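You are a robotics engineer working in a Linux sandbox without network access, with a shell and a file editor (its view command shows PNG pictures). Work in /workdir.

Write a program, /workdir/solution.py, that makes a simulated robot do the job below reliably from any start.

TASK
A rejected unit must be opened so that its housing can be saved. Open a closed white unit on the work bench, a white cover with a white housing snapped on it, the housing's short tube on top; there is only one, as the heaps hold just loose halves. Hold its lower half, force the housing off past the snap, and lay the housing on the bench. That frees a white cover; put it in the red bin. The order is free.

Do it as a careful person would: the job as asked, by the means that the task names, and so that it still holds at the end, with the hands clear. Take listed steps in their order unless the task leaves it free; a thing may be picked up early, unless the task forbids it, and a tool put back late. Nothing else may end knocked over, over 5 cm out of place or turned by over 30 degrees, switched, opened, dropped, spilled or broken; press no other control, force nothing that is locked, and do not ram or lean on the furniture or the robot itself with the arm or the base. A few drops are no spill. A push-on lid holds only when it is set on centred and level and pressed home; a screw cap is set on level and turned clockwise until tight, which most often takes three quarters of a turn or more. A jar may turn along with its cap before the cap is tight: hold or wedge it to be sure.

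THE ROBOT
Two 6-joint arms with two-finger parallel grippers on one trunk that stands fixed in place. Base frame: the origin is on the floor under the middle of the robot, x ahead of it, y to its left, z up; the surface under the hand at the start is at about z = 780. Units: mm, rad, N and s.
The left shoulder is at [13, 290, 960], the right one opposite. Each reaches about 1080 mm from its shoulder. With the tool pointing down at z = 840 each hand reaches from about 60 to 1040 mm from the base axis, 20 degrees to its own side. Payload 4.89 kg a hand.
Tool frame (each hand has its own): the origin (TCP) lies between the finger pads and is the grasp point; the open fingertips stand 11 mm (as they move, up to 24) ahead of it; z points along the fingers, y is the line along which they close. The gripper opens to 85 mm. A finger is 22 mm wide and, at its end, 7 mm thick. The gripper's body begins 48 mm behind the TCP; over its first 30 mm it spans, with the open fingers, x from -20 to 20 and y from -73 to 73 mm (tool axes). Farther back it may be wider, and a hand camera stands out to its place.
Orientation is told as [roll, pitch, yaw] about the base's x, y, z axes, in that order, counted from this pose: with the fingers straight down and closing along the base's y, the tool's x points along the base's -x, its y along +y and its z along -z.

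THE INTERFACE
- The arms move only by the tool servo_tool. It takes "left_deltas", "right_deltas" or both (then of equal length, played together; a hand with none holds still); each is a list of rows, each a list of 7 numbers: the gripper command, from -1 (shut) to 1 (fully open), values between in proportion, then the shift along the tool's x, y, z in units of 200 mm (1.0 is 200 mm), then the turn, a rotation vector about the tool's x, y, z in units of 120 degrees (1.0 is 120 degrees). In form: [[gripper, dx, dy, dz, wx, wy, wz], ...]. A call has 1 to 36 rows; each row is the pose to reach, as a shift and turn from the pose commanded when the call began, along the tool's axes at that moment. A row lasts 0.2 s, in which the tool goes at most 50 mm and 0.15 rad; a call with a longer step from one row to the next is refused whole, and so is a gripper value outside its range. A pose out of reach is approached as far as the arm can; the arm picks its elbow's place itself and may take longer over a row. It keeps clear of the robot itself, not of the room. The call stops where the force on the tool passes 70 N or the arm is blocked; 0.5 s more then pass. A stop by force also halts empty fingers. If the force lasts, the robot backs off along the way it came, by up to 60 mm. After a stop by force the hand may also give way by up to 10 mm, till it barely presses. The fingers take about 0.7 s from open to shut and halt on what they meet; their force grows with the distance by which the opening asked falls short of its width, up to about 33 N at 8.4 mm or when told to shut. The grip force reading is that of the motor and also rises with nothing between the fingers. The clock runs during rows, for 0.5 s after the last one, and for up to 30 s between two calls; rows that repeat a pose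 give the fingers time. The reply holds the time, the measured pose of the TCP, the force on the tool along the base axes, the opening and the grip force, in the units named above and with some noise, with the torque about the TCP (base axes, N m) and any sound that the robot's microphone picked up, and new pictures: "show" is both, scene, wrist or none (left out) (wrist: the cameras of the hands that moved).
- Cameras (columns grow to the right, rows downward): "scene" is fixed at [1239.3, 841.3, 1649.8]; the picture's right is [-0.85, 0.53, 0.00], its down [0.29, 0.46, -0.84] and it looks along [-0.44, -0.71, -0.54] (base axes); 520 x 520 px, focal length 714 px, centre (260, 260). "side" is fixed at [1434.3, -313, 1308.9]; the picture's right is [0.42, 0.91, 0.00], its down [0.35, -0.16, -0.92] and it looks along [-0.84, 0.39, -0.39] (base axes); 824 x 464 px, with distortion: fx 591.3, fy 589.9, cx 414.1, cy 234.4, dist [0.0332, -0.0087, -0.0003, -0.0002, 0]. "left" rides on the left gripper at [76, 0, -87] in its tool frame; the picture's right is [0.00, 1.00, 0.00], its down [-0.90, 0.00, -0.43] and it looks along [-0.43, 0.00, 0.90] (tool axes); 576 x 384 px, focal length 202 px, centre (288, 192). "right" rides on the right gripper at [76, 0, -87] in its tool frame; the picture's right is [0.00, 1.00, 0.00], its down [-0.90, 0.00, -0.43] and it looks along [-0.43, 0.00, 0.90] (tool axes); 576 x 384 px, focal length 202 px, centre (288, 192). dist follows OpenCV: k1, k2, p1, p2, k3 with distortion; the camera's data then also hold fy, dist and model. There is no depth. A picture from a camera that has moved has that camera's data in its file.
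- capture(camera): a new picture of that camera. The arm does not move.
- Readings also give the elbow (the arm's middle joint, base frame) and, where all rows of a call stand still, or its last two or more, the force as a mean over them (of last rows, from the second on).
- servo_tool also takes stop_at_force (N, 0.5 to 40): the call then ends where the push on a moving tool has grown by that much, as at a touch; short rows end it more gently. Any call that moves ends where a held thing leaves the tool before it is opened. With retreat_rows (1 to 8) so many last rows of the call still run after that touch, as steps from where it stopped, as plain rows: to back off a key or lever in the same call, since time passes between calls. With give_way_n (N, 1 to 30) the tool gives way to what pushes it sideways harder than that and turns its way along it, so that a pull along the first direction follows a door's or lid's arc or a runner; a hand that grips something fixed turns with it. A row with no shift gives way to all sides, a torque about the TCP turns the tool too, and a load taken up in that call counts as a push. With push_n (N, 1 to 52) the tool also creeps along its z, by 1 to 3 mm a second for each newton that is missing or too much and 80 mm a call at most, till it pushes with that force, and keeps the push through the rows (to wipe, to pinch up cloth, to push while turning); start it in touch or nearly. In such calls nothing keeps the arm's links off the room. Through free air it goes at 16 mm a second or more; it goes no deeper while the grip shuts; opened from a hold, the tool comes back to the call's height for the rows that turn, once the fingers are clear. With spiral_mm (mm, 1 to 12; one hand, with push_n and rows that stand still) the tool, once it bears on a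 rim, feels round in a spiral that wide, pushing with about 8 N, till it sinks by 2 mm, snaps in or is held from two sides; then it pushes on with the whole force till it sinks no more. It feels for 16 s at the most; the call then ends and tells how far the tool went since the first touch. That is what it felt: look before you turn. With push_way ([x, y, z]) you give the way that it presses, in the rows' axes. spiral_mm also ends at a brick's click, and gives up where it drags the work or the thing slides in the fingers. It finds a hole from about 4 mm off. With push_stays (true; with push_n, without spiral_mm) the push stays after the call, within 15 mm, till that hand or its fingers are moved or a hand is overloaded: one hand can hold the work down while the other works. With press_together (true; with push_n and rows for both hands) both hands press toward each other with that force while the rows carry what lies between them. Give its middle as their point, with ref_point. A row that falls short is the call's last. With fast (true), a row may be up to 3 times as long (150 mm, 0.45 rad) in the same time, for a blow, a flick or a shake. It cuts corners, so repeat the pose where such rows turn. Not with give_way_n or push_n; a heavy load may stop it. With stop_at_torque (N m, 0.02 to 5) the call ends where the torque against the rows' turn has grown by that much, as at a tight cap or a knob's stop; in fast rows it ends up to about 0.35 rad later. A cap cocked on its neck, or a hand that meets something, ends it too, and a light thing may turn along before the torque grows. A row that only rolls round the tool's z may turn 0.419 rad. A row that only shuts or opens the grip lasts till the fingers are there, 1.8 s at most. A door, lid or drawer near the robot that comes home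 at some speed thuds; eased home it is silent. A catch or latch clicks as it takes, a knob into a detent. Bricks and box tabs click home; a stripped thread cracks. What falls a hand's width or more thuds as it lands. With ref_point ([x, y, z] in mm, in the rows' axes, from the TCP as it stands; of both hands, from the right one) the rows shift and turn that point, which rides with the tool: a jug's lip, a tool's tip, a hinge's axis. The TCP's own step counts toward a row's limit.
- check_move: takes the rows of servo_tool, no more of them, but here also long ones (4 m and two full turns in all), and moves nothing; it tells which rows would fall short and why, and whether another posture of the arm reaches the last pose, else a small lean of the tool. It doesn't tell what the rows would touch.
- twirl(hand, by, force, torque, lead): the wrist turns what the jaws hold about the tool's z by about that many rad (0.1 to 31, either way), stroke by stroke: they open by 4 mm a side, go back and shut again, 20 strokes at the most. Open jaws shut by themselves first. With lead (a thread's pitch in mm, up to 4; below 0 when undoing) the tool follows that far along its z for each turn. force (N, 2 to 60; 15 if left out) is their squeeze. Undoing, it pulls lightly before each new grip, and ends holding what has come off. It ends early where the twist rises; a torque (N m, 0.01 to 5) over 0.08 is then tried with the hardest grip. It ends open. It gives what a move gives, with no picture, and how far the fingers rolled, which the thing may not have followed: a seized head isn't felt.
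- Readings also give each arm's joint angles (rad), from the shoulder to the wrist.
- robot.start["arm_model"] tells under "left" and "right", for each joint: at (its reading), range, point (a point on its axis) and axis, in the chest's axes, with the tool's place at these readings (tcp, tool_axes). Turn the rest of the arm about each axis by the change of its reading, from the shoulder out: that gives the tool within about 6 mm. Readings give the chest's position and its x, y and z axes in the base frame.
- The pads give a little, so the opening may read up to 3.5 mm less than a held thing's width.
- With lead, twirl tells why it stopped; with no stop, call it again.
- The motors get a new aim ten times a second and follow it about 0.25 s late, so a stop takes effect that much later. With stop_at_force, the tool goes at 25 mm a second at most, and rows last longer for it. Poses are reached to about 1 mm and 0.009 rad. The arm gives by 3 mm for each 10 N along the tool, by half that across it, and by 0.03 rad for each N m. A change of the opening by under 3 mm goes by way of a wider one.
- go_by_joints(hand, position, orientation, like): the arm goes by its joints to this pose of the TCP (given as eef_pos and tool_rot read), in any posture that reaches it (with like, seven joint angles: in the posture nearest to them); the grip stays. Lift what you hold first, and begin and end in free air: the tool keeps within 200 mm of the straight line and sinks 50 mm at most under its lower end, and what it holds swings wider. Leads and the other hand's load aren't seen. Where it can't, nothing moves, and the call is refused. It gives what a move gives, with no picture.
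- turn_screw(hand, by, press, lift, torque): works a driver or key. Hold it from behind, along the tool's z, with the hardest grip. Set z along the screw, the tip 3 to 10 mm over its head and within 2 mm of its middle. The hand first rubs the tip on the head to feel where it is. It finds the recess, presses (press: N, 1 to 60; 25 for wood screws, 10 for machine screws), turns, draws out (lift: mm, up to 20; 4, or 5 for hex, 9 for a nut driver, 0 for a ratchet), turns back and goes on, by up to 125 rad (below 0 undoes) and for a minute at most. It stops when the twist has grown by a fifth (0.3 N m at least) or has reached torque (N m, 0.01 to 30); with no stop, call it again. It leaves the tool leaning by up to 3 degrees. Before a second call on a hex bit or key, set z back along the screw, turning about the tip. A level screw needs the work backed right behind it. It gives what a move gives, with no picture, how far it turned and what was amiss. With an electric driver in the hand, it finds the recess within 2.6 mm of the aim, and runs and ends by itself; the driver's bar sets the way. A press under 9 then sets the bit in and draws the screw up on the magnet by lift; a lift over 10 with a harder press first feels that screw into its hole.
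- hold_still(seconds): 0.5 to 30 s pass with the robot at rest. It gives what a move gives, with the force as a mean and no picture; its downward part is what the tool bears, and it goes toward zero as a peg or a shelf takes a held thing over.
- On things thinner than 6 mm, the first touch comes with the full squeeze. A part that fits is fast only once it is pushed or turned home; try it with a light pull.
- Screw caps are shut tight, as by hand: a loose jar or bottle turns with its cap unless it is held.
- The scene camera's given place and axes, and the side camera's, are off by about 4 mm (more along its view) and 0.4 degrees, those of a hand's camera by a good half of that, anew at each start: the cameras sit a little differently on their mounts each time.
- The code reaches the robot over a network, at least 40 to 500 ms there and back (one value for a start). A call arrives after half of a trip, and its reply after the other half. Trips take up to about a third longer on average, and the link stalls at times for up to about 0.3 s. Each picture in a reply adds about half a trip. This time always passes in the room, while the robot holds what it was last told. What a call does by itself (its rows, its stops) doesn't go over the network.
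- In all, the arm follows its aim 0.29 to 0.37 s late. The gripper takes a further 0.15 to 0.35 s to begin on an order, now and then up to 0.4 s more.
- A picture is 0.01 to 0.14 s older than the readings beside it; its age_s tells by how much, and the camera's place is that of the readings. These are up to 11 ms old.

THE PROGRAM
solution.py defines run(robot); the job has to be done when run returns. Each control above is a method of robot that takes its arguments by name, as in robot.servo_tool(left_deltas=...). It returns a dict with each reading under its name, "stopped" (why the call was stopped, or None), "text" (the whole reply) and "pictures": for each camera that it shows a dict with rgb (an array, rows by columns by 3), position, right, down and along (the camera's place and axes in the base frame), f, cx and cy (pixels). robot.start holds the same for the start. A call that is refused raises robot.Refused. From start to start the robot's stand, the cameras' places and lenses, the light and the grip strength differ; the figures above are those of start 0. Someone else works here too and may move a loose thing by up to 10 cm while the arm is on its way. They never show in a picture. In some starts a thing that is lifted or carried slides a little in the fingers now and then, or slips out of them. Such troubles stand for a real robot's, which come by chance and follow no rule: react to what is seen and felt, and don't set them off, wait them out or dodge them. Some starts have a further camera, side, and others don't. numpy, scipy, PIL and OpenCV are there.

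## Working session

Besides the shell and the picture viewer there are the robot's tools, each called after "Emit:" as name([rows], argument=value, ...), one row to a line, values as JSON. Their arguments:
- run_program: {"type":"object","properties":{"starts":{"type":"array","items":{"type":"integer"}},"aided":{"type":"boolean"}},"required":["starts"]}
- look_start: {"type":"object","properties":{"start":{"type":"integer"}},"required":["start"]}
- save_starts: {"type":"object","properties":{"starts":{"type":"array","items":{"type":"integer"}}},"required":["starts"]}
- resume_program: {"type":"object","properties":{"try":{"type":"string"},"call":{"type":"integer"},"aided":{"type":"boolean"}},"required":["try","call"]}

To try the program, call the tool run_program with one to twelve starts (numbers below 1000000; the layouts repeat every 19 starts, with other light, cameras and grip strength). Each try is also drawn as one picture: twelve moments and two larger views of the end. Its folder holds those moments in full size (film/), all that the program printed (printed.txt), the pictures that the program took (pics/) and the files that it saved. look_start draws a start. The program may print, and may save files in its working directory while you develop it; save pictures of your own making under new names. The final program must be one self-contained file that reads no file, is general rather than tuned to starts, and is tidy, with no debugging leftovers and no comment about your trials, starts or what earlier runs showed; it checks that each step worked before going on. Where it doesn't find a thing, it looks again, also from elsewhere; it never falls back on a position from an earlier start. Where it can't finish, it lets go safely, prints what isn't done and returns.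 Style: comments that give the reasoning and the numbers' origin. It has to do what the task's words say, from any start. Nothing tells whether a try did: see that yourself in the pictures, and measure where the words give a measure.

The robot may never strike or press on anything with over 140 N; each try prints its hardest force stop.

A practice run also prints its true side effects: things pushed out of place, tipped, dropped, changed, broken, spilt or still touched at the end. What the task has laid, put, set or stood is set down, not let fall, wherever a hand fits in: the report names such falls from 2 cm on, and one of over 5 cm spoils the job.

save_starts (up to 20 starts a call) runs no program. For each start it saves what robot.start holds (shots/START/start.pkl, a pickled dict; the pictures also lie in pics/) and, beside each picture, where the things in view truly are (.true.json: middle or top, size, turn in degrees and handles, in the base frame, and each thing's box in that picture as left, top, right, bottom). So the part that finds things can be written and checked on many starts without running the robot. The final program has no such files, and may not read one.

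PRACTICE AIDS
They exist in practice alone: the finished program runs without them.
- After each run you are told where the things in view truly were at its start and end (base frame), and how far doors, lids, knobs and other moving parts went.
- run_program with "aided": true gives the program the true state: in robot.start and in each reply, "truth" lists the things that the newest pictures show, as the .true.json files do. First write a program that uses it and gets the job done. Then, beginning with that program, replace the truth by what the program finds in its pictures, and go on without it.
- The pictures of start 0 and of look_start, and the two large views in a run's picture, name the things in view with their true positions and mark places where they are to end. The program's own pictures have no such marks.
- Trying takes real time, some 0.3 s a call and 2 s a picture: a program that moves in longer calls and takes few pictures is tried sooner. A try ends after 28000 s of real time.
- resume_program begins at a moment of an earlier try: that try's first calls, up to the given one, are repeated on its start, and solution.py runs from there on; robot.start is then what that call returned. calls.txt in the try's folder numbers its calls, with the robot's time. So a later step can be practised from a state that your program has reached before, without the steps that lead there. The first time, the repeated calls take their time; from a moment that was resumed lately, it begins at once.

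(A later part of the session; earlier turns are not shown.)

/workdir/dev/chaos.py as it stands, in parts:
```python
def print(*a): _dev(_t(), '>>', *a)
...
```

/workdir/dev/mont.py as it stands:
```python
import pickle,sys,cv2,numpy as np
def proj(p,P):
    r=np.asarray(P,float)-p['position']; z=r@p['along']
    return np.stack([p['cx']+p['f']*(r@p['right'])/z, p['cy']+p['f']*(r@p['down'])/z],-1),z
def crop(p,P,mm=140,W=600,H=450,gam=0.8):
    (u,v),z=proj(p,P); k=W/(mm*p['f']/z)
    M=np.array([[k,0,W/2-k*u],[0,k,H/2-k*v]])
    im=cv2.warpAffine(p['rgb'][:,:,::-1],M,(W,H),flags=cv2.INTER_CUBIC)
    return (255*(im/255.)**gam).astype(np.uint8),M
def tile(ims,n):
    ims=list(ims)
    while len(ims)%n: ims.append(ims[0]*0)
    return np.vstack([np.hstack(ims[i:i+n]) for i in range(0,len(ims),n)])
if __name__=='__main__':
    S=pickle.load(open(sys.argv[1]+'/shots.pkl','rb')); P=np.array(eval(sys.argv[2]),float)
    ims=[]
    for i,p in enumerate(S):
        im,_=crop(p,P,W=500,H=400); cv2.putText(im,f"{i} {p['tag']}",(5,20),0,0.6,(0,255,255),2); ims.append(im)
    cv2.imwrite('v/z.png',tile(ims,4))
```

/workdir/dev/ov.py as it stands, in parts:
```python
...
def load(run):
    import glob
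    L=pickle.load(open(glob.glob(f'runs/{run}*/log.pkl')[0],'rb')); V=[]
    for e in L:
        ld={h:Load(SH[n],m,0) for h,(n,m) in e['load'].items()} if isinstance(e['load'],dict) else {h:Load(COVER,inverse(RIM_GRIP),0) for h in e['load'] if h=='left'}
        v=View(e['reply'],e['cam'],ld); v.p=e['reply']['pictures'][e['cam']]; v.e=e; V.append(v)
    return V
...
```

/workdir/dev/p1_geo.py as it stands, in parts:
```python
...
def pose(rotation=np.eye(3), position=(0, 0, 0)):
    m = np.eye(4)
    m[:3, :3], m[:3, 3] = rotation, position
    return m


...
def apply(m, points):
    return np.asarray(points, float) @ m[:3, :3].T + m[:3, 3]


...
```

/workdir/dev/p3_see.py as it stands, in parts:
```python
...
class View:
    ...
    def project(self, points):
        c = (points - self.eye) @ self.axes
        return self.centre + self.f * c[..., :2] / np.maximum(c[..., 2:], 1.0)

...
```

```bash
cd /workdir && cat dev/p4_room.py dev/p5_arms.py; cat dev/tail.py dev/chaos.py dev/sum.sh
```

```text
def largest(mask, weight=None):
    labels, count = ndimage.label(mask)
    if not count:
        return mask
    sizes = ndimage.sum(mask if weight is None else weight, labels, range(1, count + 1))
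    return labels == 1 + np.argmax(sizes)


def hull_of(points, size):
    out = np.zeros(size, np.uint8)
    if len(points) > 2:
        corners = cv2.convexHull(np.round(16 * np.clip(points, -2000, 2000)).astype(np.int32))
        cv2.fillConvexPoly(out, corners, 1, shift=4)
    return out > 0


def hull(mask):
    return hull_of(np.argwhere(mask)[:, ::-1], mask.shape)


class BenchMap:
    """The pictures laid flat on the bench plane, within the arms' reach."""

    CELL = 4.0

    def __init__(self, views):
        self.xy = np.stack(np.meshgrid(np.arange(200, 1150, self.CELL), np.arange(-700, 700, self.CELL),
                                       indexing="ij"), -1)
        size = self.xy.shape[:2]
        points = np.dstack([self.xy, np.full(size, BENCH + 10)])
        nearest = np.full(size, np.inf)
        green, busy = np.zeros(size, bool), np.ones(size, bool)
        self.white, self.standout = np.zeros(size), np.zeros(size)
        for view in views:
            seen = view.shows(points.reshape(-1, 3)).reshape(size)
            rgb = sample(view.rgb, view.project(points))
            distance = np.where(seen, np.linalg.norm(points - view.eye, axis=2), np.inf)
            use, nearest = distance < nearest, np.minimum(distance, nearest)
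            # Glare and stains on the mat fade softly; things and the bench's
            # edge stand out sharply, by over a tenth of the brightness a cell.
            level = np.log(rgb + 25)
            steps = np.hypot(*np.gradient(level, axis=(0, 1))).max(2)
            busy[use] = (steps > 0.1)[use]
            green[use] = (rgb[..., 1] > 1.12 * rgb[..., 0] + 2)[use] & (rgb[..., 2] < 1.6 * rgb[..., 1])[use]
            if (seen & green).any():
                # Whiteness, as the logarithm of the brightness over the mat's.  A
                # lone part fills a 50 mm square with it and little of a 130 mm one.
                white = seen * (level.min(2) - np.median(level.min(2)[seen & green]))
                contrast = ndimage.uniform_filter(white, 13) - ndimage.uniform_filter(white, 33)
                self.white[use], self.standout[use] = white[use], contrast[use]
        labels, _ = ndimage.label(busy, np.ones((3, 3)))
        busy &= np.bincount(labels.ravel())[labels] > 12    # smaller specks are glints
        self.mat = largest(~busy, green)
        self.bench = hull(self.mat & green)
        self.white[self.mat] = 0    # that is glare

    def read(self, layer, xy):
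        """A layer's values at these places."""
        cells = np.round((np.asarray(xy) - self.xy[0, 0]) / self.CELL).astype(int)
        return layer[tuple(np.moveaxis(np.clip(cells, 0, np.array(layer.shape) - 1), -1, 0))]

    def white_spots(self):
        """Places on the bench where a lone white part may lie, the likeliest
        first: the more bare mat 55 to 80 mm round it, the likelier."""
        radius = self.CELL * np.hypot(*np.mgrid[-20:21, -20:21])
        ring = ((radius > 55) & (radius <= 80)).astype(np.float32)
        alone = cv2.filter2D(self.mat.astype(np.float32), -1, ring / ring.sum())
        peaks = (self.standout == ndimage.maximum_filter(self.standout, 15)) & (self.standout > 0.2)
        peaks &= ndimage.binary_dilation(self.bench, iterations=5) & (alone > 0.3)
        return list(self.xy[peaks][np.argsort(-(self.standout * alone ** 3)[peaks])])

    def mark(self, xy, radius, free):
        """Note that a part has left, or come to lie at, this place."""
        disc = np.linalg.norm(self.xy - xy, axis=2) < radius
        self.mat[disc] = free
        self.white[disc] *= not free

    def room(self):
        """How far each cell is from the nearest thing or edge."""
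        return ndimage.distance_transform_edt(np.pad(self.mat & self.bench, 1))[1:-1, 1:-1] * self.CELL

    def clear_spot(self, near, enough, span=0):
        """A place near the given one with free bench round it, and round the
        line reaching 'span' to each side.  Up to 'enough', a millimetre of room
        is worth going five farther."""
        room = ndimage.minimum_filter1d(self.room(), 1 + 2 * int(span / self.CELL), axis=1)
        merit = 5 * np.minimum(room, enough) - np.linalg.norm(self.xy - near, axis=2)
        best = np.unravel_index(np.where(room > 55, merit, -np.inf).argmax(), room.shape)
        if room[best] <= 55:    # a part reaches that far from its middle
            raise Setback("no clear place on the bench")
        return self.xy[best]

    def way_out(self, xy, length):
        """The straight way of this length from xy that keeps farthest from things."""
        room = np.minimum(self.room(), length)
        ways = circle((0, 0), length)
        along = self.read(room, xy + ways[:, None] * np.linspace(0, 1, 20)[:, None])
        return np.r_[ways[np.sqrt(along).sum(1).argmax()], 0]


# The bin's frame: the origin is on the bench under its middle, x runs along it
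# away from the robot.  The sizes were measured in pictures from above.
BIN_TOP = np.array([114.0, 73.0, 123.0])    # half length, half width and height of the rim
BIN_FOOT = np.array([110.0, 68.0, 0.0])
BIN_INSIDE = np.array([107.0, 66.0, 5.0])   # likewise of the floor
BIN_LIP = 65.0      # the front wall is this low
BIN_BAR = 88.0      # x at which a stacking bar crosses it


def find_bin(views):
    """The bin's pose (x along it, away from the robot), or None: a box of its
    size is moved over the bench till its outline matches the largest red patch."""
    corners = np.vstack([grid([-1, 1], [-1, 1], [1]) * size for size in (BIN_TOP, BIN_FOOT)])
    evidence, guesses = [], []
    for view in views:
        r, g, b = view.rgb[::2, ::2].transpose(2, 0, 1)
        not_orange = g - b < 0.075 * (r - b)    # that ratio is about 0 for red, 0.14 for orange
        red = largest(ndimage.binary_opening((r > 1.75 * g + 4) & (r > 1.6 * b + 4) & not_orange))
        if red.sum() < 150:
            continue
        pixels = 2.0 * np.indices(red.shape).reshape(2, -1).T[:, ::-1]
        rays = np.c_[(pixels - view.centre) / view.f, np.ones(len(pixels))] @ view.axes.T
        points = view.eye + rays * ((BENCH + BIN_TOP[2] / 2 - view.eye[2]) / np.minimum(rays[:, 2:], -0.05))
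        seen = view.shows(points).reshape(red.shape)
        evidence.append((view, np.where(hull(red), 1.0, -1.0 * seen)))
        guesses.append(np.median(points[red.ravel()], axis=0)[:2])
    if not evidence:
        return None

    def misfit(p):
        box = apply(pose(turn(Z, p[2]), [p[0], p[1], BENCH]), corners)
        return -sum(votes[hull_of(view.project(box) / 2, votes.shape)].sum() for view, votes in evidence)

    firsts = sorted((np.r_[g, yaw] for g in guesses for yaw in range(-90, 90, 30)), key=misfit)[:4]
    best = min((optimize.minimize(misfit, p, method="Nelder-Mead", options={
        "initial_simplex": p + np.r_[[np.zeros(3)], np.diag([30, 30, 15])], "xatol": 0.3, "fatol": 2})
        for p in firsts), key=lambda r: r.fun)
    if -best.fun < 0.7 * sum((votes > 0).sum() for _, votes in evidence):
        return None
    x, y, yaw = best.x
    return pose(turn(Z, (yaw + 90) % 180 - 90), [x, y, BENCH])




def room_in_bin(points):
    """How near to a wall these points, in the bin's frame, come when they are
    lowered straight down into it."""
    x, y, z = points.T
    front = np.maximum(z - BIN_LIP, BIN_INSIDE[0] + x)
    others = np.maximum(z - BIN_TOP[2], np.minimum(BIN_BAR - x, BIN_INSIDE[1] - np.abs(y)))
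    return min(front.min(), others.min())


def room_by_bin(points):
    """Likewise, when they are lowered outside it."""
    x, y, z = points.T
    over_lip = np.minimum(z - BIN_LIP, BIN_INSIDE[1] - 6 - np.abs(y))
    return np.max([np.abs(x) - BIN_TOP[0], np.abs(y) - BIN_TOP[1], z - BIN_TOP[2], over_lip], axis=0).min()


def white_in_bin(view, bin_at):
    """The area, in square mm, of the bin's floor that is hidden by something not red."""
    floor = apply(bin_at, grid(range(-104, 105, 2), range(-64, 65, 2), [BIN_INSIDE[2] + 8]))
    r, g, b = sample(view.rgb, view.project(floor[view.shows(floor)])).T
    return 4 * np.count_nonzero(r < 1.25 * g)


# ---------------------------------------------------------------- moving

def heading_and_lean(rotation):
    """Split tool axes into a turn about the vertical and a lean after it (rad)."""
    lean = unit(np.cross(-Z, rotation[:, 2])) * np.radians(angle(-Z, rotation[:, 2]))
    flat = Rotation.from_rotvec(-lean).as_matrix() @ rotation @ DOWN.T
    return np.r_[np.arctan2(flat[1, 0], flat[0, 0]), lean]


class Load:
    """A part in the fingers: its pose in the tool frame, and how wide it holds them."""

    def __init__(self, shape, in_hand, opening):
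        self.shape, self.in_hand, self.opening = shape, in_hand, opening


class Arms:
    """Moves to poses in the base frame, with an eye on what the hands hold."""

    def __init__(self, robot):
        self.robot = robot
        self.now = robot.start
        self.grip = dict.fromkeys(HANDS, 1.0)
        self.load = {}      # by hand
        self.lost = {}      # by shape: where it left the fingers
        self.heard_pop = False

    def tool(self, hand):
        return tool_pose(self.now, hand)

    def opening(self, hand):
        return self.now[hand + "_opening"]

    def held(self, hand):
        """The pose of what the hand holds."""
        return self.tool(hand) @ self.load[hand].in_hand

    def look(self, hand):
        return View({**self.now, "pictures": self.robot.capture(camera=hand)["pictures"]}, hand, self.load)

    def rows(self, hand, poses):
        """Rows count from the measured pose, so each move mends the last one's miss."""
        steps = inverse(self.tool(hand)) @ np.array(poses)
        turns = Rotation.from_matrix(steps[:, :3, :3]).as_rotvec() / np.radians(120)
        return np.c_[np.full(len(steps), self.grip[hand]), steps[:, :3, 3] / 200, turns].tolist()

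    def play(self, paths, touch=None, push=None):
        """One call.  Tells whether it ended at the touch that was asked for."""
        call = {hand + "_deltas": self.rows(hand, poses) for hand, poses in paths.items()}
        if touch:
            call["stop_at_force"] = touch
        if push:
            hand, = paths
            call.update(push_n=push, push_way=(-Z @ self.tool(hand)[:3, :3]).tolist())
        self.now = self.robot.servo_tool(**call)
        self.heard_pop |= "pop" in self.now.get("heard", "")
        stopped = self.now["stopped"] or ""
        for hand, load in list(self.load.items()):
            left_it = "left the tool" in stopped and hand + " hand" in stopped
            if left_it or self.opening(hand) < 0.6 * load.opening:
                self.lost[load.shape] = apply(self.held(hand), load.shape.middle)
                del self.load[hand]
                raise Slip(f"the {load.shape.name} slipped out of the {hand} hand")
        if stopped and not (touch and "as much as was asked" in stopped):
            raise Setback(stopped)
        return bool(stopped)

    def way(self, hand, goal):
        """The start and the change of position, heading and lean toward a goal.
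        The last joint turns only 175 degrees each way, so the tool goes round
        the way that keeps it within half a turn of its middle."""
        start, end = (np.r_[m[:3, 3], heading_and_lean(m[:3, :3])] for m in (self.tool(hand), goal))
        wrist = self.now[hand + "_joint angles"][-1] * (1 if hand == "left" else -1)
        change = end - start
        change[3] = (wrist + change[3] + np.pi) % (2 * np.pi) - np.pi - wrist
        return start, change

    @staticmethod
    def along(start, change, fractions):
        return [pose(Rotation.from_rotvec(p[4:]).as_matrix() @ turn(Z, np.degrees(p[3])) @ DOWN, p[:3])
                for p in start + np.outer(fractions, change)]

    def go(self, step=35.0, touch=None, push=None, **goals):
        """Move the named hands in straight lines, and tell whether they touched.
        Rows stay well within their 50 mm and 0.15 rad; the last is repeated, as
        the arm follows late."""
        ways = {hand: self.way(hand, goal) for hand, goal in goals.items()}
        count = max(max(np.linalg.norm(c[:3]) / step, np.linalg.norm(c[3:]) / 0.12) for _, c in ways.values())
        fractions = np.r_[np.linspace(0, 1, int(count) + 2)[1:], 1.0]
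        for part in np.array_split(fractions, 1 + len(fractions) // 24):
            if self.play({hand: self.along(*way, part) for hand, way in ways.items()}, touch, push):
                return True
        for hand, goal in goals.items():
            distance, spin = gap(self.tool(hand), goal)
            if distance > 12 or spin > 4:
                raise Setback(f"the {hand} hand fell short of its aim")
        return False

    def creep(self, hand, goal, slack=0.0):
        """Go exactly to a pose close to things.  A touch may end it only within
        the given slack of the goal."""
        for _ in range(3):
            touched = self.go(step=8.0, touch=5.0, **{hand: goal})
            distance = gap(self.tool(hand), goal)[0]
            if touched and distance > slack:
                raise Setback(f"something is in the {hand} hand's way")
            if touched:
                self.draw_back(hand, 3)
            if touched or distance < 0.6:
                break

    def reaches(self, hand, goal, *then):
        poses = self.along(*self.way(hand, goal), [0.25, 0.5, 0.75, 1]) + list(then)
        return "would fall short" not in self.robot.check_move(**{hand + "_deltas": self.rows(hand, poses)})["text"]

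    def fingers(self, hand, width):
        """Set the opening, and return it.  Opening the fingers ends a hold."""
        self.grip[hand] = 2 * width / 85 - 1
        if width:
            self.load.pop(hand, None)
        self.play({hand: [self.tool(hand)] * 2})
        return self.opening(hand)

    def draw_back(self, hand, distance):
        tool = self.tool(hand)
        self.go(step=15.0, **{hand: shifted(tool, -distance * tool[:3, 2])})

    def rise(self, hand, height):
        tool = self.tool(hand)
        if tool[2, 3] < height - 5:
            self.go(step=25.0, **{hand: shifted(tool, (height - tool[2, 3]) * Z)})


# ======== development logging only
import pickle as _pk, time as _tm
np.set_printoptions(precision=1, suppress=True, linewidth=200)
_LOG = []; _J = []
_print = print; _F = open('dev.txt', 'w')
def _dev(*a): _print(*a, file=_F, flush=True)
def print(*a): _print(*a); _dev(_t(), '>>', *a)
def _t(): return '%5.1f' % _J[0].now['time_s']
def _wrap(obj, name, fmt):
    f = getattr(obj, name) if not isinstance(obj, dict) else obj[name]
    def g(*a, **k):
        r = f(*a, **k)
        try: s = fmt(r, *a, **k)
        except Exception as e: s = 'fmt ' + repr(e)
        if s: _dev(_t(), name, s)
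        return r
    if isinstance(obj, dict): obj[name] = g
    else: setattr(obj, name, g)
_init = Job.__init__
def _i(self, robot): _init(self, robot); _J.append(self)
Job.__init__ = _i
def _look(self, hand):
    c = self.robot.capture(camera=hand)
    r = {**{k: v for k, v in self.now.items() if k not in ('pictures', 'text', 'arm_model')}, 'pictures': c['pictures'], 'truth': c.get('truth')}
    v = View(r, hand, self.load); v.k = len(_LOG); _LOG.append({'reply': r, 'cam': hand, 'load': {h: (l.shape.name, l.in_hand) for h, l in self.load.items()}, 'fits': []}); return v
Arms.look = _look
def _s(r, shape, views, *a, **k):
    for v in views: _LOG[v.k]['fits'].append((shape.name, r[0], r[1]))
    return f"{shape.name} v{[v.k for v in views]} {r[1]:.2f} {r[0][:3,3]} n{100*r[0][:3,2]} u{100*r[0][:3,0]}"
_wrap(globals(), 'search', lambda r, *a, **k: _s(r, *a, **k) if r[1] > 0.33 else (_s(r, *a, **k), '')[1])
_wrap(globals(), 'find_bin', lambda r, views, *a: f"v{[v.k for v in views]} " + ('None' if r is None else f"{r[:2,3]} {np.degrees(np.arctan2(r[1,0], r[0,0])):.1f}"))
_wrap(globals(), 'white_in_bin', lambda r, *a: str(r))
def _ch(r, s, hand, cams):
    m = s.load[hand].in_hand @ (TUBE_GRIP if hand == 'right' else RIM_GRIP)
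    return f"{hand} {r} off {m[:3,3]} rot {np.degrees(Rotation.from_matrix(m[:3,:3]).as_rotvec())}"
_wrap(Job, 'check_hold', _ch)
_wrap(Arms, 'fingers', lambda r, s, h, w: f"{h} {r}" if not w else '')
_pc = Job.pinch_cover
def _pc2(self, at):
    r = _pc(self, at); _dev(_t(), 'miss %.1f' % ((inverse(at) @ r)[2, 3]), 'tcp', (inverse(r) @ self.tool('left'))[:3, 3]); return r
Job.pinch_cover = _pc2
_wrap(Job, 'lower_onto', lambda r, s, h, l: f"{h} {r} {s.lowest(h) - l:.1f}")
_wrap(Job, 'plan_bin', lambda r, s: f"{r[1][:3,3]} {r[2][:3,3]} z{100*r[1][:3,2]} x{100*r[1][:3,0]}")
_wrap(Job, 'flats_grasp', lambda r, s, at: 'None' if r is None else f"{r[:3,3]} z{100*r[:3,2]}")
_pl = Arms.play
def _pl2(self, paths, touch=None, push=None):
    try: r = _pl(self, paths, touch, push)
    except Slip: _dev(_t(), 'lost', {k.name: v for k, v in self.lost.items()}, self.now['stopped']); raise
    if r and (_VERB or any('drag_clear' == f.name for f in __import__('traceback').extract_stack())): _dev(_t(), 'touch', [self.tool(h)[:3, 3] for h in paths], [self.now[h + '_ft_force'] for h in paths])
    if push: _dev(_t(), 'pushed', self.tool('left')[:3, 3], self.now['left_ft_force'])
    if self.now['time_s'] > 1500: raise SystemExit
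    return r
Arms.play = _pl2; _VERB = False
_wrap(Job, 'drag_clear', lambda r, s, at: f"{at[:3,3]} -> {s.lost[COVER]}")
_wrap(Job, 'hover', lambda r, s, sh, h, at: f'{sh.name} {apply(r, sh.middle)} n{100*r[:3,2]} u{100*r[:3,0]}')
_wrap(Job, 'pull', lambda r, s, at: f"pop {s.heard_pop}")
_run = run
def run(robot):
    try: _run(robot)
    finally:
        _dev('time', _t()); _pk.dump(_LOG, open('log.pkl', 'wb'))

def print(*a): _dev(_t(), '>>', *a)
_QUOTA = dict(QUOTA); _rng = np.random.default_rng(); _pl3 = Arms.play; _left = {}
def _chaos(self, paths, touch=None, push=None):
    for h, poses in paths.items():
        ld = self.load.get(h)
        if ld is None or push or len(paths) > 1 or _QUOTA.get(ld.shape.name, 0) <= 0: continue
        if ld.shape is not COVER and 'left' in self.load and gap(self.tool('left'), self.tool('right'))[0] < 70: continue
        if id(ld) not in _left: _left[id(ld)] = [_rng.uniform(*{'cover': (60, 380), 'unit': (30, 220), 'housing': (20, 170)}[ld.shape.name]), ld]
        last = self.tool(h)
        for k, p in enumerate(poses):
            _left[id(ld)][0] -= gap(last, p)[0]; last = p
            if _left[id(ld)][0] < 0:
                _QUOTA[ld.shape.name] -= 1
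                rows = self.rows(h, (list(poses) + [poses[-1]] * 3)[:k + 3])
                for r in rows[k:]: r[0] = 2 * (ld.opening + 8) / 85 - 1
                self.now = self.robot.servo_tool(**{h + '_deltas': rows})
                self.lost[ld.shape] = apply(self.held(h), ld.shape.middle); del self.load[h]
                _dev(_t(), 'DROP', ld.shape.name, self.lost[ld.shape])
                raise Slip('forced')
    return _pl3(self, paths, touch, push)
Arms.play = _chaos
#!/bin/bash
for d in $(ls -d runs/$1_* | sort -t t -k3 -n); do echo "== $d $(tail -1 $d/dev.txt)"; grep '>>' $d/dev.txt | sed 's/.*>> //; s/Setback: //; s/there was no room.*/drag/; s/the cover slipped.*/slip/; s/Done: .*/DONE/' | uniq -c | awk '{n=$1; $1=""; printf "%s%s;", $0, (n>1? " x"n : "")}'; echo; done
```

```bash
cd /workdir && ls runs | grep 020; dev/sum.sh 020; echo; cat runs/020_start3/dev.txt | cut -c1-220
```

```text
020_start0
020_start1
020_start2
020_start3
020_start4
020_start5
020_start7
020_start8
== runs/020_start0 time 187.3
 forced; the bin is out of reach x10; Not done: putting the cover in the red bin;
== runs/020_start1 time 214.9
 forced x3; DONE;
== runs/020_start2 time 232.1
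 the housing slipped out of the right hand; stopped in row 2 (right hand): the held thing left the tool; the commanded pose is now the measured one; forced x3; DONE;
== runs/020_start3 time 550.7
 forced x3; drag; forced x2; the left hand fell short of its aim x3; the cover is not to be seen x5; Not done: putting the cover in the red bin;
== runs/020_start4 time 139.7
 forced x2; DONE;
== runs/020_start5 time 220.1
 forced x3; DONE;
== runs/020_start7 time 117.1
 forced; DONE;
== runs/020_start8 time 172.4
 forced x2; DONE;

  1.1 search unit v[0, 1] 0.54 [ 648.4 -142.4  829.8] n[11.5 14.  98.3] u[ 99.3  -0.2 -11.6]
 13.7 search unit v[2] 0.66 [ 646.7 -140.5  831.1] n[14.3 16.8 97.5] u[ 99.   -1.4 -14.2]
 13.7 search unit v[2] 0.66 [ 646.6 -140.5  831.2] n[14.  16.9 97.6] u[ 99.   -1.4 -14. ]
 13.7 hover unit [ 642.8 -147.8  805.4] n[14.3 16.8 97.5] u[ 99.   -1.4 -14.2]
 24.5 fingers right 25.4
 35.7 search unit v[3, 4] 0.47 [625.8 -10.4 866.8] n[ -1.2 -69.5  71.9] u[100.   -0.4   1.4]
 35.7 check_hold right True off [-0.7  1.4  2.1] rot [ 0.7  1.3 -0.2]
 54.5 fingers left 64.2
 54.5 miss 2.0 tcp [  0.2   9.4 -48. ]
 59.8 pull pop True
 62.9 search housing v[5] 0.61 [624.7 -36.8 893.6] n[ -2.2 -70.6  70.8] u[100.   -0.8   2.3]
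 62.9 check_hold right True off [-0.1  2.   0.2] rot [ 1.3  0.4 -0.4]
 70.8 pushed [626.7 113.1 849.5] [0.5, -0.2, 0.3]
 70.8 lower_onto right True 0.2
 74.2 search housing v[6] 0.66 [ 624.7 -113.7  814.5] n[ -0.5  -0.7 100. ] u[100.   -1.2   0.5]
 74.2 search housing v[6] 0.66 [ 624.8 -113.7  814.5] n[ -0.2  -0.7 100. ] u[100.   -1.2   0.2]
 74.2 search cover v[6] 0.43 [ 625.5 -114.2  823.5] n[  1.7  -0.9 100. ] u[100.   -1.2  -1.8]
 82.1 find_bin v[7] [954.1 118.8] 2.7
 83.9 plan_bin [  0.    0.  142.2] [  0.   24.  142.2] z[ 33.7  17.4 -92.5] x[-5.9 98.5 16.3]
 87.6 search cover v[8] 0.40 [733.4  63.1 902.3] n[ 11.3 -97.8 -17.3] u[93.7  4.7 34.6]
 87.6 check_hold left True off [-0.7 -1.1  3.1] rot [-0.2  0.7 -0.2]
 87.6 find_bin v[8] [945.3 116.8] 0.5
 87.6 plan_bin [  0.    0.  145.1] [  0.   24.  145.1] z[ 33.7  17.4 -92.5] x[-5.9 98.5 16.3]
 92.2 DROP cover [817.9 115.6 904.3]
 92.2 >> Setback: forced
 97.0 find_bin v[9] [946.4 116.1] -0.3
 97.0 white_in_bin 1428
 99.0 find_bin v[10] [948.  115.5] 0.9
 99.0 white_in_bin 0
100.9 find_bin v[11] [948.4 114.1] -0.2
100.9 white_in_bin 0
106.4 search cover v[12, 13] 0.56 [681.2 151.9 830.9] n[-21.3   1.1  97.7] u[-51.7  84.7 -12.3]
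106.4 search cover v[12, 13] 0.40 [698.5 153.9 759.1] n[ 24.8   4.5 -96.8] u[ 41.4 -90.8   6.4]
120.2 search cover v[14] 0.72 [682.9 152.8 829.7] n[-18.2   2.2  98.3] u[-52.   84.6 -11.6]
120.2 search cover v[14] 0.45 [693.4 159.8 758.4] n[ 10.7  20.5 -97.3] u[ 51.  -85.1 -12.3]
120.2 hover cover [698.  156.2 788.8] n[-18.2   2.2  98.3] u[-52.   84.6 -11.6]
120.2 flats_grasp [685.6 148.9 798.3] z[   0.    0. -100.]
131.7 fingers left 63.2
134.7 plan_bin [-10. -12. 115.] [-10. -27. 115.] z[ 16.8 -25.9 -95.1] x[ -4.5 -96.6  25.5]
138.3 search cover v[15] 0.60 [712.4 103.7 917.6] n[-24.  -17.3  95.5] u[-97.    1.9 -24.1]
138.3 check_hold left True off [-6.2 -1.  24.5] rot [   4.4 -115.    -2.6]
138.3 find_bin v[15] [905.1 156.6] -89.6
138.3 plan_bin [-10.  -15.  117.9] [-10.  -30.  117.9] z[ 33.  -25.9 -90.8] x[ -8.9 -96.6  24.3]
141.6 DROP cover [764.5 178.  877.6]
141.6 >> Setback: forced
149.7 search cover v[16, 17] 0.54 [736.3 108.  830.4] n[-18.2 -15.4  97.1] u[-98.3   5.5 -17.5]
164.2 search cover v[18] 0.68 [740.  109.7 829.8] n[ -9.9 -13.9  98.5] u[-99.5   1.6  -9.7]
164.2 search cover v[18] 0.47 [739.3 122.8 758.6] n[-11.8  22.  -96.8] u[ 99.2  -1.4 -12.5]
164.2 search cover v[18] 0.68 [740.1 109.8 830. ] n[ -9.7 -13.5  98.6] u[-99.5   1.5  -9.6]
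164.2 search cover v[18] 0.47 [738.8 122.6 758.7] n[-13.4  21.6 -96.7] u[ 99.   -1.  -13.9]
164.2 search housing v[18] 0.37 [742.8 109.4 819.2] n[ -3.6 -21.5  97.6] u[-99.9  -0.1  -3.7]
164.2 hover cover [744.5 124.  789.1] n[ -9.9 -13.9  98.5] u[-99.5   1.6  -9.7]
164.2 flats_grasp [744.  109.6 798.3] z[   0.    0. -100.]
174.3 fingers left 63.8
177.3 plan_bin [-10.  -12.  117.9] [-10.  -27.  117.9] z[ 33.  -25.9 -90.8] x[ -8.9 -96.6  24.3]
180.5 DROP cover [827.1 255.7 877.7]
180.5 >> Setback: forced
188.8 search cover v[19, 20] 0.54 [782.8 186.9 830.3] n[-19.  -13.9  97.2] u[-97.5  14.1 -17.1]
188.8 search cover v[19, 20] 0.33 [800.2 196.3 752.6] n[ 15.9   1.5 -98.7] u[ 92.8 -34.3  14.4]
203.1 search cover v[21] 0.69 [785.4 188.9 829.7] n[-12.  -11.8  98.6] u[-98.7  12.  -10.6]
203.1 search cover v[21] 0.44 [783.4 199.2 761. ] n[-16.3  17.8 -97. ] u[ 96.9 -15.4 -19.1]
203.1 search cover v[21] 0.69 [785.4 189.  829.7] n[-12.2 -11.6  98.6] u[-98.7  12.  -10.8]
203.1 search cover v[21] 0.43 [782.9 199.2 760.9] n[-17.7  17.7 -96.8] u[ 96.6 -15.8 -20.5]
203.1 search housing v[21] 0.34 [786.5 185.9 816.4] n[-12.9 -27.7  95.2] u[-99.    9.4 -10.7]
203.1 hover cover [791.7 202.3 788.8] n[-12.  -11.8  98.6] u[-98.7  12.  -10.6]
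203.1 flats_grasp None
210.0 fingers left 0.1
220.7 touch [array([788.5, 192.6, 815.6])] [[0.4, 0.5, 1.9]]
226.0 pushed [709.4 269.2 813.3] [1.1, -1.1, 4.0]
227.9 drag_clear [785.4 188.4 830.8] -> [710.2 268.7 796.9]
227.9 >> Setback: there was no room to take the cover; it has been slid into the open
237.6 search cover v[22, 23] 0.57 [708.6 257.9 831.2] n[-16.9 -17.3  97. ] u[-98.4  -3.  -17.7]
237.6 search cover v[22, 23] 0.37 [724.1 267.8 753.3] n[ 16.    1.6 -98.7] u[ 96.7 -20.2  15.4]
249.3 search cover v[24] 0.69 [711.  260.9 829.4] n[-11.5 -15.2  98.2] u[-99.   -5.8 -12.5]
249.3 search cover v[24] 0.44 [709.8 273.5 758.5] n[-14.2  19.2 -97.1] u[ 99.    4.1 -13.6]
249.3 search cover v[24] 0.69 [711.  261.  829.4] n[-11.5 -15.1  98.2] u[-99.   -5.8 -12.5]
249.3 search cover v[24] 0.44 [709.6 273.  759.1] n[-14.8  18.2 -97.2] u[ 98.9   3.5 -14.4]
249.3 search housing v[24] 0.34 [715.  260.8 816.6] n[ -0.1 -23.2  97.3] u[-99.8  -6.4  -1.6]
249.3 hover cover [715.5 275.9 788.7] n[-11.5 -15.2  98.2] u[-99.   -5.8 -12.5]
249.3 flats_grasp [716.1 261.5 798.3] z[   0.    0. -100.]
261.8 fingers left 63.5
264.8 plan_bin [-10.  -12.  117.9] [-10.  -27.  117.9] z[ 33.  -25.9 -90.8] x[ -8.9 -96.6  24.3]
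267.3 DROP cover [767.3 306.7 872.5]
267.3 >> Setback: forced
275.4 search cover v[25, 26] 0.54 [747.4 284.5 829.9] n[-22.   -3.2  97.5] u[-72.4  67.5 -14.1]
275.4 search cover v[25, 26] 0.36 [762.9 290.4 757.6] n[ 20.4  10.7 -97.3] u[ 65.4 -75.5   5.4]
287.0 search cover v[27] 0.69 [748.7 285.9 829.7] n[-18.7  -2.1  98.2] u[-72.8  67.4 -12.4]
287.0 search cover v[27] 0.44 [759.2 296.  757. ] n[  9.9  24.4 -96.5] u[ 71.4 -69.2 -10.2]
287.0 hover cover [762.6 293.  788.7] n[-18.7  -2.1  98.2] u[-72.8  67.4 -12.4]
287.0 flats_grasp [752.6 282.6 798.3] z[   0.    0. -100.]
298.7 fingers left 63.7
301.6 plan_bin [-10.  -12.  117.9] [-10.  -27.  117.9] z[ 33.  -25.9 -90.8] x[ -8.9 -96.6  24.3]
305.5 DROP cover [903.  380.6 884.4]
305.5 >> Setback: forced
308.4 >> Setback: the left hand fell short of its aim
310.4 >> Setback: the left hand fell short of its aim
312.6 >> Setback: the left hand fell short of its aim
318.6 search cover v[28, 29] 0.33 [790.7 132.8 741.9] n[-28.  -11.4 -95.3] u[ 94.1  16.4 -29.6]
344.1 search cover v[33, 34] 0.34 [787.2 129.3 743.6] n[-26.7 -13.7 -95.4] u[ 96.3  -0.4 -26.9]
354.0 >> Setback: the cover is not to be seen
375.2 search cover v[39] 0.38 [886.1 461.8 762.8] n[ 21.1 -32.5 -92.2] u[97.4 14.3 17.3]
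391.7 search cover v[42, 43] 0.33 [803.9 150.7 815.8] n[20.6 22.2 95.3] u[ 95.   18.7 -24.9]
391.7 search cover v[42, 43] 0.34 [787.3 129.  743.7] n[-27.2 -13.2 -95.3] u[ 96.2   0.  -27.5]
391.7 search cover v[42, 43] 0.33 [988.7 610.1 823.2] n[ 40.7 -13.5  90.3] u[ 15.7 -96.4 -21.5]
401.9 search cover v[44, 45] 0.38 [1016.7  650.3  811.5] n[57.  -1.6 82.2] u[ 64.2 -61.6 -45.7]
401.9 >> Setback: the cover is not to be seen
416.1 search cover v[46, 47] 0.33 [791.1 132.6 741.6] n[-28.  -11.1 -95.4] u[ 94.6  13.5 -29.4]
427.6 search cover v[48] 0.36 [889.5 462.7 761.6] n[ 24.9 -31.1 -91.7] u[96.8 11.5 22.4]
444.6 search cover v[51, 52] 0.34 [788.2 129.4 742.7] n[-27.1 -14.  -95.2] u[ 96.2   0.  -27.4]
456.0 search cover v[53, 54] 0.33 [909.8 471.6 745.3] n[ 27.9 -25.2 -92.7] u[95.6 16.  24.4]
456.0 >> Setback: the cover is not to be seen
468.7 search cover v[55, 56] 0.41 [913.3 521.1 828.9] n[43.1 22.2 87.4] u[ 90.  -17.8 -39.9]
478.0 search cover v[57] 0.36 [1067.   678.5  778.2] n[54.2  0.3 84. ] u[ 49.9 -80.6 -31.9]
492.2 search cover v[60, 61] 0.33 [798.  147.8 819.7] n[16.3 23.8 95.7] u[ 67.4  68.2 -28.4]
492.2 search cover v[60, 61] 0.35 [787.6 129.3 743.3] n[-26.9 -13.3 -95.4] u[ 96.3  -0.6 -27. ]
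501.2 >> Setback: the cover is not to be seen
535.2 search cover v[69, 70] 0.35 [785.9 128.4 744.2] n[-26.9 -13.9 -95.3] u[ 96.3  -1.2 -27. ]
535.2 search cover v[69, 70] 0.35 [987.3 607.8 825.7] n[ 42.  -12.3  89.9] u[ 13.1 -97.2 -19.4]
543.0 search cover v[71, 72] 0.36 [1012.9  653.6  815.8] n[54.4  3.  83.9] u[ 72.6 -51.7 -45.3]
543.0 >> Setback: the cover is not to be seen
550.7 >> Not done: putting the cover in the red bin
time 550.7
```

```bash
cd /workdir && cat runs/020_start0/dev.txt | cut -c1-200 | grep -v search | head -60; ls runs/020_start3 runs/020_start3/film
```

```text
 14.1 hover unit [ 642.1 -147.8  805.3] n[14.2 16.6 97.6] u[ 99.   -1.4 -14.2]
 24.6 fingers right 25.8
 35.9 check_hold right True off [-2.   1.2  3.6] rot [ 1.8 -0.1 -0.6]
 54.7 fingers left 63.8
 54.7 miss 3.0 tcp [  0.1   9.4 -47.3]
 60.0 pull pop True
 63.2 check_hold right True off [0.3 2.  0.2] rot [ 1.4 -0.1 -0.6]
 70.9 pushed [627.1 114.4 853.6] [0.1, -0.2, -0.5]
 70.9 lower_onto right True 0.5
 82.9 find_bin v[7] [948.9 115.6] 4.6
 84.8 plan_bin [  0.    0.  142.1] [  0.   24.  142.1] z[ 33.7  17.4 -92.5] x[-5.9 98.5 16.3]
 88.8 check_hold left True off [-0.9  0.1  3.5] rot [-0.1  0.8 -1.7]
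 88.8 find_bin v[8] [948.1 116.3] -0.5
 88.8 plan_bin [  0.   0. 145.] [  0.  24. 145.] z[ 33.7  17.4 -92.5] x[-5.9 98.5 16.3]
 94.3 DROP cover [842.2 117.1 902.3]
 94.3 >> Setback: forced
 99.6 find_bin v[9] [949.1 116.7] 0.4
 99.6 white_in_bin 1224
101.6 find_bin v[10] [949.1 116.3] 0.8
101.6 white_in_bin 0
103.6 find_bin v[11] [949.7 113.2] -0.2
103.6 white_in_bin 0
120.0 hover cover [726.3 166.5 789. ] n[ -2.6 -17.6  98.4] u[-88.4 -45.5 -10.5]
120.0 flats_grasp [732.6 153.6 798.3] z[   0.    0. -100.]
132.9 fingers left 63.5
135.9 plan_bin [-10.  -12.  115.6] [-10.  -27.  115.6] z[ 16.8 -25.9 -95.1] x[ -4.5 -96.6  25.5]
138.9 check_hold left True off [-2.6 -0.6 19.8] rot [   6.2 -111.2   -4.7]
138.9 find_bin v[15] [904.3 155. ] 89.5
138.9 >> Setback: the bin is out of reach
138.9 >> Setback: the bin is out of reach
138.9 >> Setback: the bin is out of reach
138.9 >> Setback: the bin is out of reach
138.9 >> Setback: the bin is out of reach
138.9 >> Setback: the bin is out of reach
138.9 >> Setback: the bin is out of reach
138.9 >> Setback: the bin is out of reach
138.9 >> Setback: the bin is out of reach
138.9 >> Setback: the bin is out of reach
178.3 pushed [671.8 100.3 811.3] [-0.7, -1.3, 3.2]
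178.3 lower_onto left True 4.7
187.3 >> Not done: putting the cover in the red bin
time 187.3
runs/020_start3:
calls.txt
dev.txt
film
film.png
log.pkl
pics
printed.txt
solution.py

runs/020_start3/film:
00_0s.png
01_30s.png
02_52s.png
03_78s.png
04_101s.png
05_132s.png
06_178s.png
07_226s.png
08_287s.png
09_354s.png
10_456s.png
11_551s.png
```

```bash
cd /workdir && cat dev/ov.py | head -40; python - <<'E'
import pickle, numpy as np, cv2
ims=[]
for r,ks in (('020_start3',[8,15]),('020_start0',[8,15])):
    L=pickle.load(open(f'runs/{r}/log.pkl','rb'))
    ims.append(np.hstack([L[k]['reply']['pictures'][L[k]['cam']]['rgb'] for k in ks]))
cv2.imwrite('v/z.png',np.vstack(ims)[...,::-1])
E
```

```text
import sys,pickle,time; sys.path.insert(0,'dev')
from mont import crop,tile
exec(''.join(open(f'dev/{f}.py').read() for f in ('p1_geo','p2_shape','p3_see','p4_room','p5_arms','p6_job')))
np.set_printoptions(precision=2,suppress=True,linewidth=170)
SH={s.name:s for s in (UNIT,HOUSING,COVER)}
def load(run):
    import glob
    L=pickle.load(open(glob.glob(f'runs/{run}*/log.pkl')[0],'rb')); V=[]
    for e in L:
        ld={h:Load(SH[n],m,0) for h,(n,m) in e['load'].items()} if isinstance(e['load'],dict) else {h:Load(COVER,inverse(RIM_GRIP),0) for h in e['load'] if h=='left'}
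        v=View(e['reply'],e['cam'],ld); v.p=e['reply']['pictures'][e['cam']]; v.e=e; V.append(v)
    return V
def draw(v,shape,at,txt='',W=480,H=400,mm=130,dots=True):
    im,M=crop(v.p,apply(at,shape.middle),mm=mm,W=W,H=H,gam=0.7)
    pts,nr=v.edges(shape,at); px=v.project(pts)
    if len(pts) and dots:
        ag=agreement(v.grain,px,nr)
        for q,a in zip(px@M[:,:2].T+M[:,2],ag): cv2.circle(im,(int(round(q[0])),int(round(q[1]))),1,(0,255,0) if a>0.4 else (0,0,255),-1)
    cv2.putText(im,txt,(5,20),0,0.6,(0,255,255),2); return im
def whole(v,txt=''):
    im=(255*(v.p['rgb'][:,:,::-1]/255.)**0.8).astype(np.uint8); im=cv2.resize(im,(480,320),interpolation=cv2.INTER_AREA); im=np.pad(im,((0,80),(0,0),(0,0)))
    cv2.putText(im,txt,(5,350),0,0.6,(0,255,255),2); return im
if __name__=='__main__':
    V=load(sys.argv[1]); ims=[]
    for a in sys.argv[2:]:
        k=int(a.rstrip('wr')); v=V[k]
        if a.endswith('w') or not v.e['fits']: ims.append(whole(v,a))
        else:
            n,at,sc=max(v.e['fits'],key=lambda f:f[2]); ims.append(draw(v,SH[n],at,f'{k} {n} {sc:.2f}',dots=not a.endswith('r')))
    cv2.imwrite('v/z.png',tile(ims,4))
```

View /workdir/v/z.png

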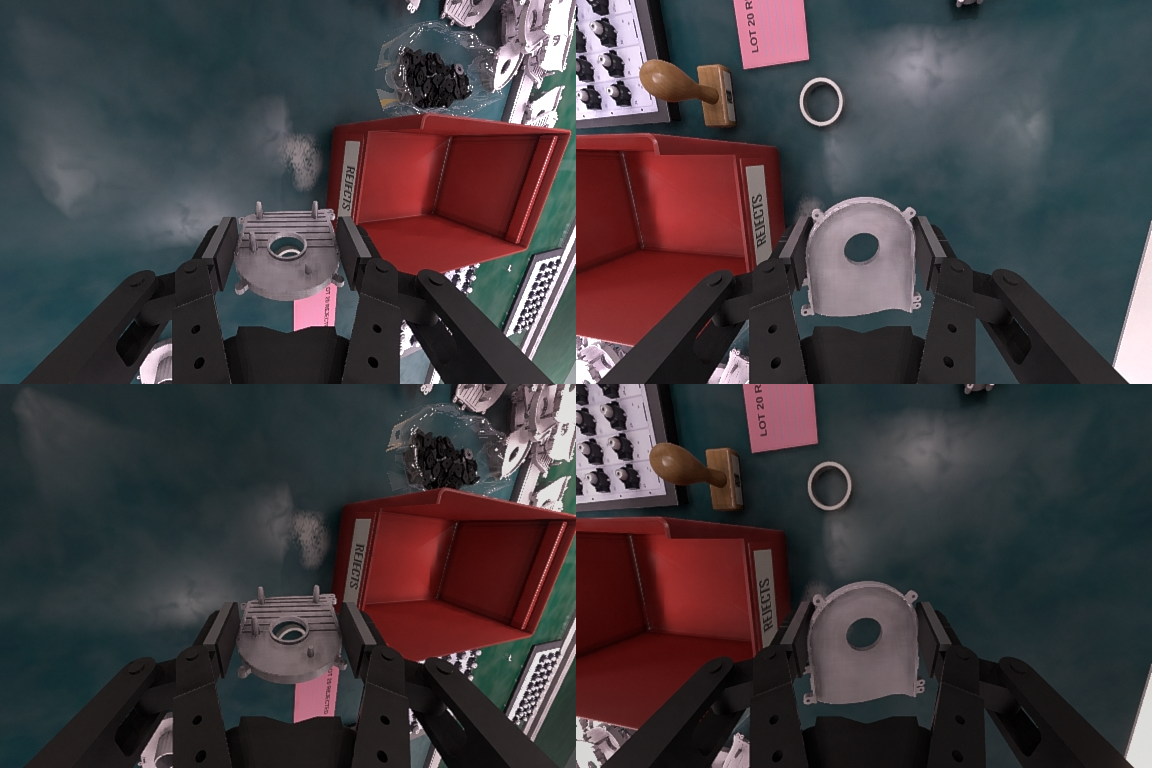

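```bash
cd /workdir && ls shots | head -30; python - <<'E'
import cv2, numpy as np, json
a=cv2.imread('shots/0/pics/000_side.png'); b=cv2.imread('shots/0/pics/000_scene.png')
import glob
print(glob.glob('shots/0/pics/*'))
t=json.load(open('shots/0/pics/000_side.true.json'))
print(json.dumps(t)[:1500])
E
```

```text
0
1
10
11
12
13
14
15
16
17
18
2
3
4
5
6
7
8
9
['shots/0/pics/000_scene.png', 'shots/0/pics/000_left.json', 'shots/0/pics/000_left.png', 'shots/0/pics/000_side.true.json', 'shots/0/pics/000_scene.json', 'shots/0/pics/000_scene.true.json', 'shots/0/pics/000_right.true.json', 'shots/0/pics/000_right.png', 'shots/0/pics/000_left.true.json', 'shots/0/pics/000_side.json', 'shots/0/pics/000_right.json', 'shots/0/pics/000_side.png']
{"time_s": 0.0, "things": [{"name": "plastic cover", "centre": [641.0, -157.0, 789.0], "size": [81.0, 76.0, 19.0], "yaw": -89.0, "tilt": 13, "foot_top_z": [767.0, 810.0], "box": [270, 332, 321, 358]}, {"name": "reject bin", "centre": [950.0, 115.0, 842.0], "size": [150.0, 235.0, 125.0], "yaw": -90.0, "tilt": 0, "foot_top_z": [780.0, 905.0], "handles": [[836.0, 115.0, 845.0]], "box": [468, 287, 689, 471]}, {"name": "spray bottle trigger", "centre": [820.0, -354.0, 1005.0], "handles": [[820.0, -347.0, 1000.0]], "moves": "turns", "axis": [-1.0, 0.0, 0.0], "pivot": [820.0, -358.0, 1028.0], "now": -0.0, "shut_open": [0.0, 20.0], "box": [122, 282, 143, 321]}, {"name": "plastic housing", "centre": [645.0, -147.0, 814.0], "size": [92.0, 76.0, 34.0], "yaw": -89.0, "tilt": 13, "foot_top_z": [784.0, 844.0], "box": [271, 314, 334, 355]}]}
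```

```bash
cd /workdir && cat > dev/t17.py <<'E'
import sys; sys.path.insert(0,'dev')
from ov import *
V=load('020_start3')
ims=[]
for k in (7,8,9,10,11,15):
    v=V[k]; im=np.ascontiguousarray((255*(v.p['rgb'][:,:,::-1]/255.)**0.7).astype(np.uint8))
    B=pose(position=[950,115,780])
    def line(pts,c):
        px=v.project(apply(B,pts)); cv2.polylines(im,[np.round(px*16).astype(np.int32)],False,c,1,cv2.LINE_AA,4)
    for s in (-1,1):
        line([[-114,s*71,0],[-117,s*73,65],[-114,s*73,65],[-50,s*75,125],[117,s*75,125],[110,s*68,0]],(0,255,0))
    ims.append(im)
cv2.imwrite('v/z.png',np.vstack([np.hstack(ims[:3]),np.hstack(ims[3:])]))
E
python dev/t17.py
```

```text
(no output)
```

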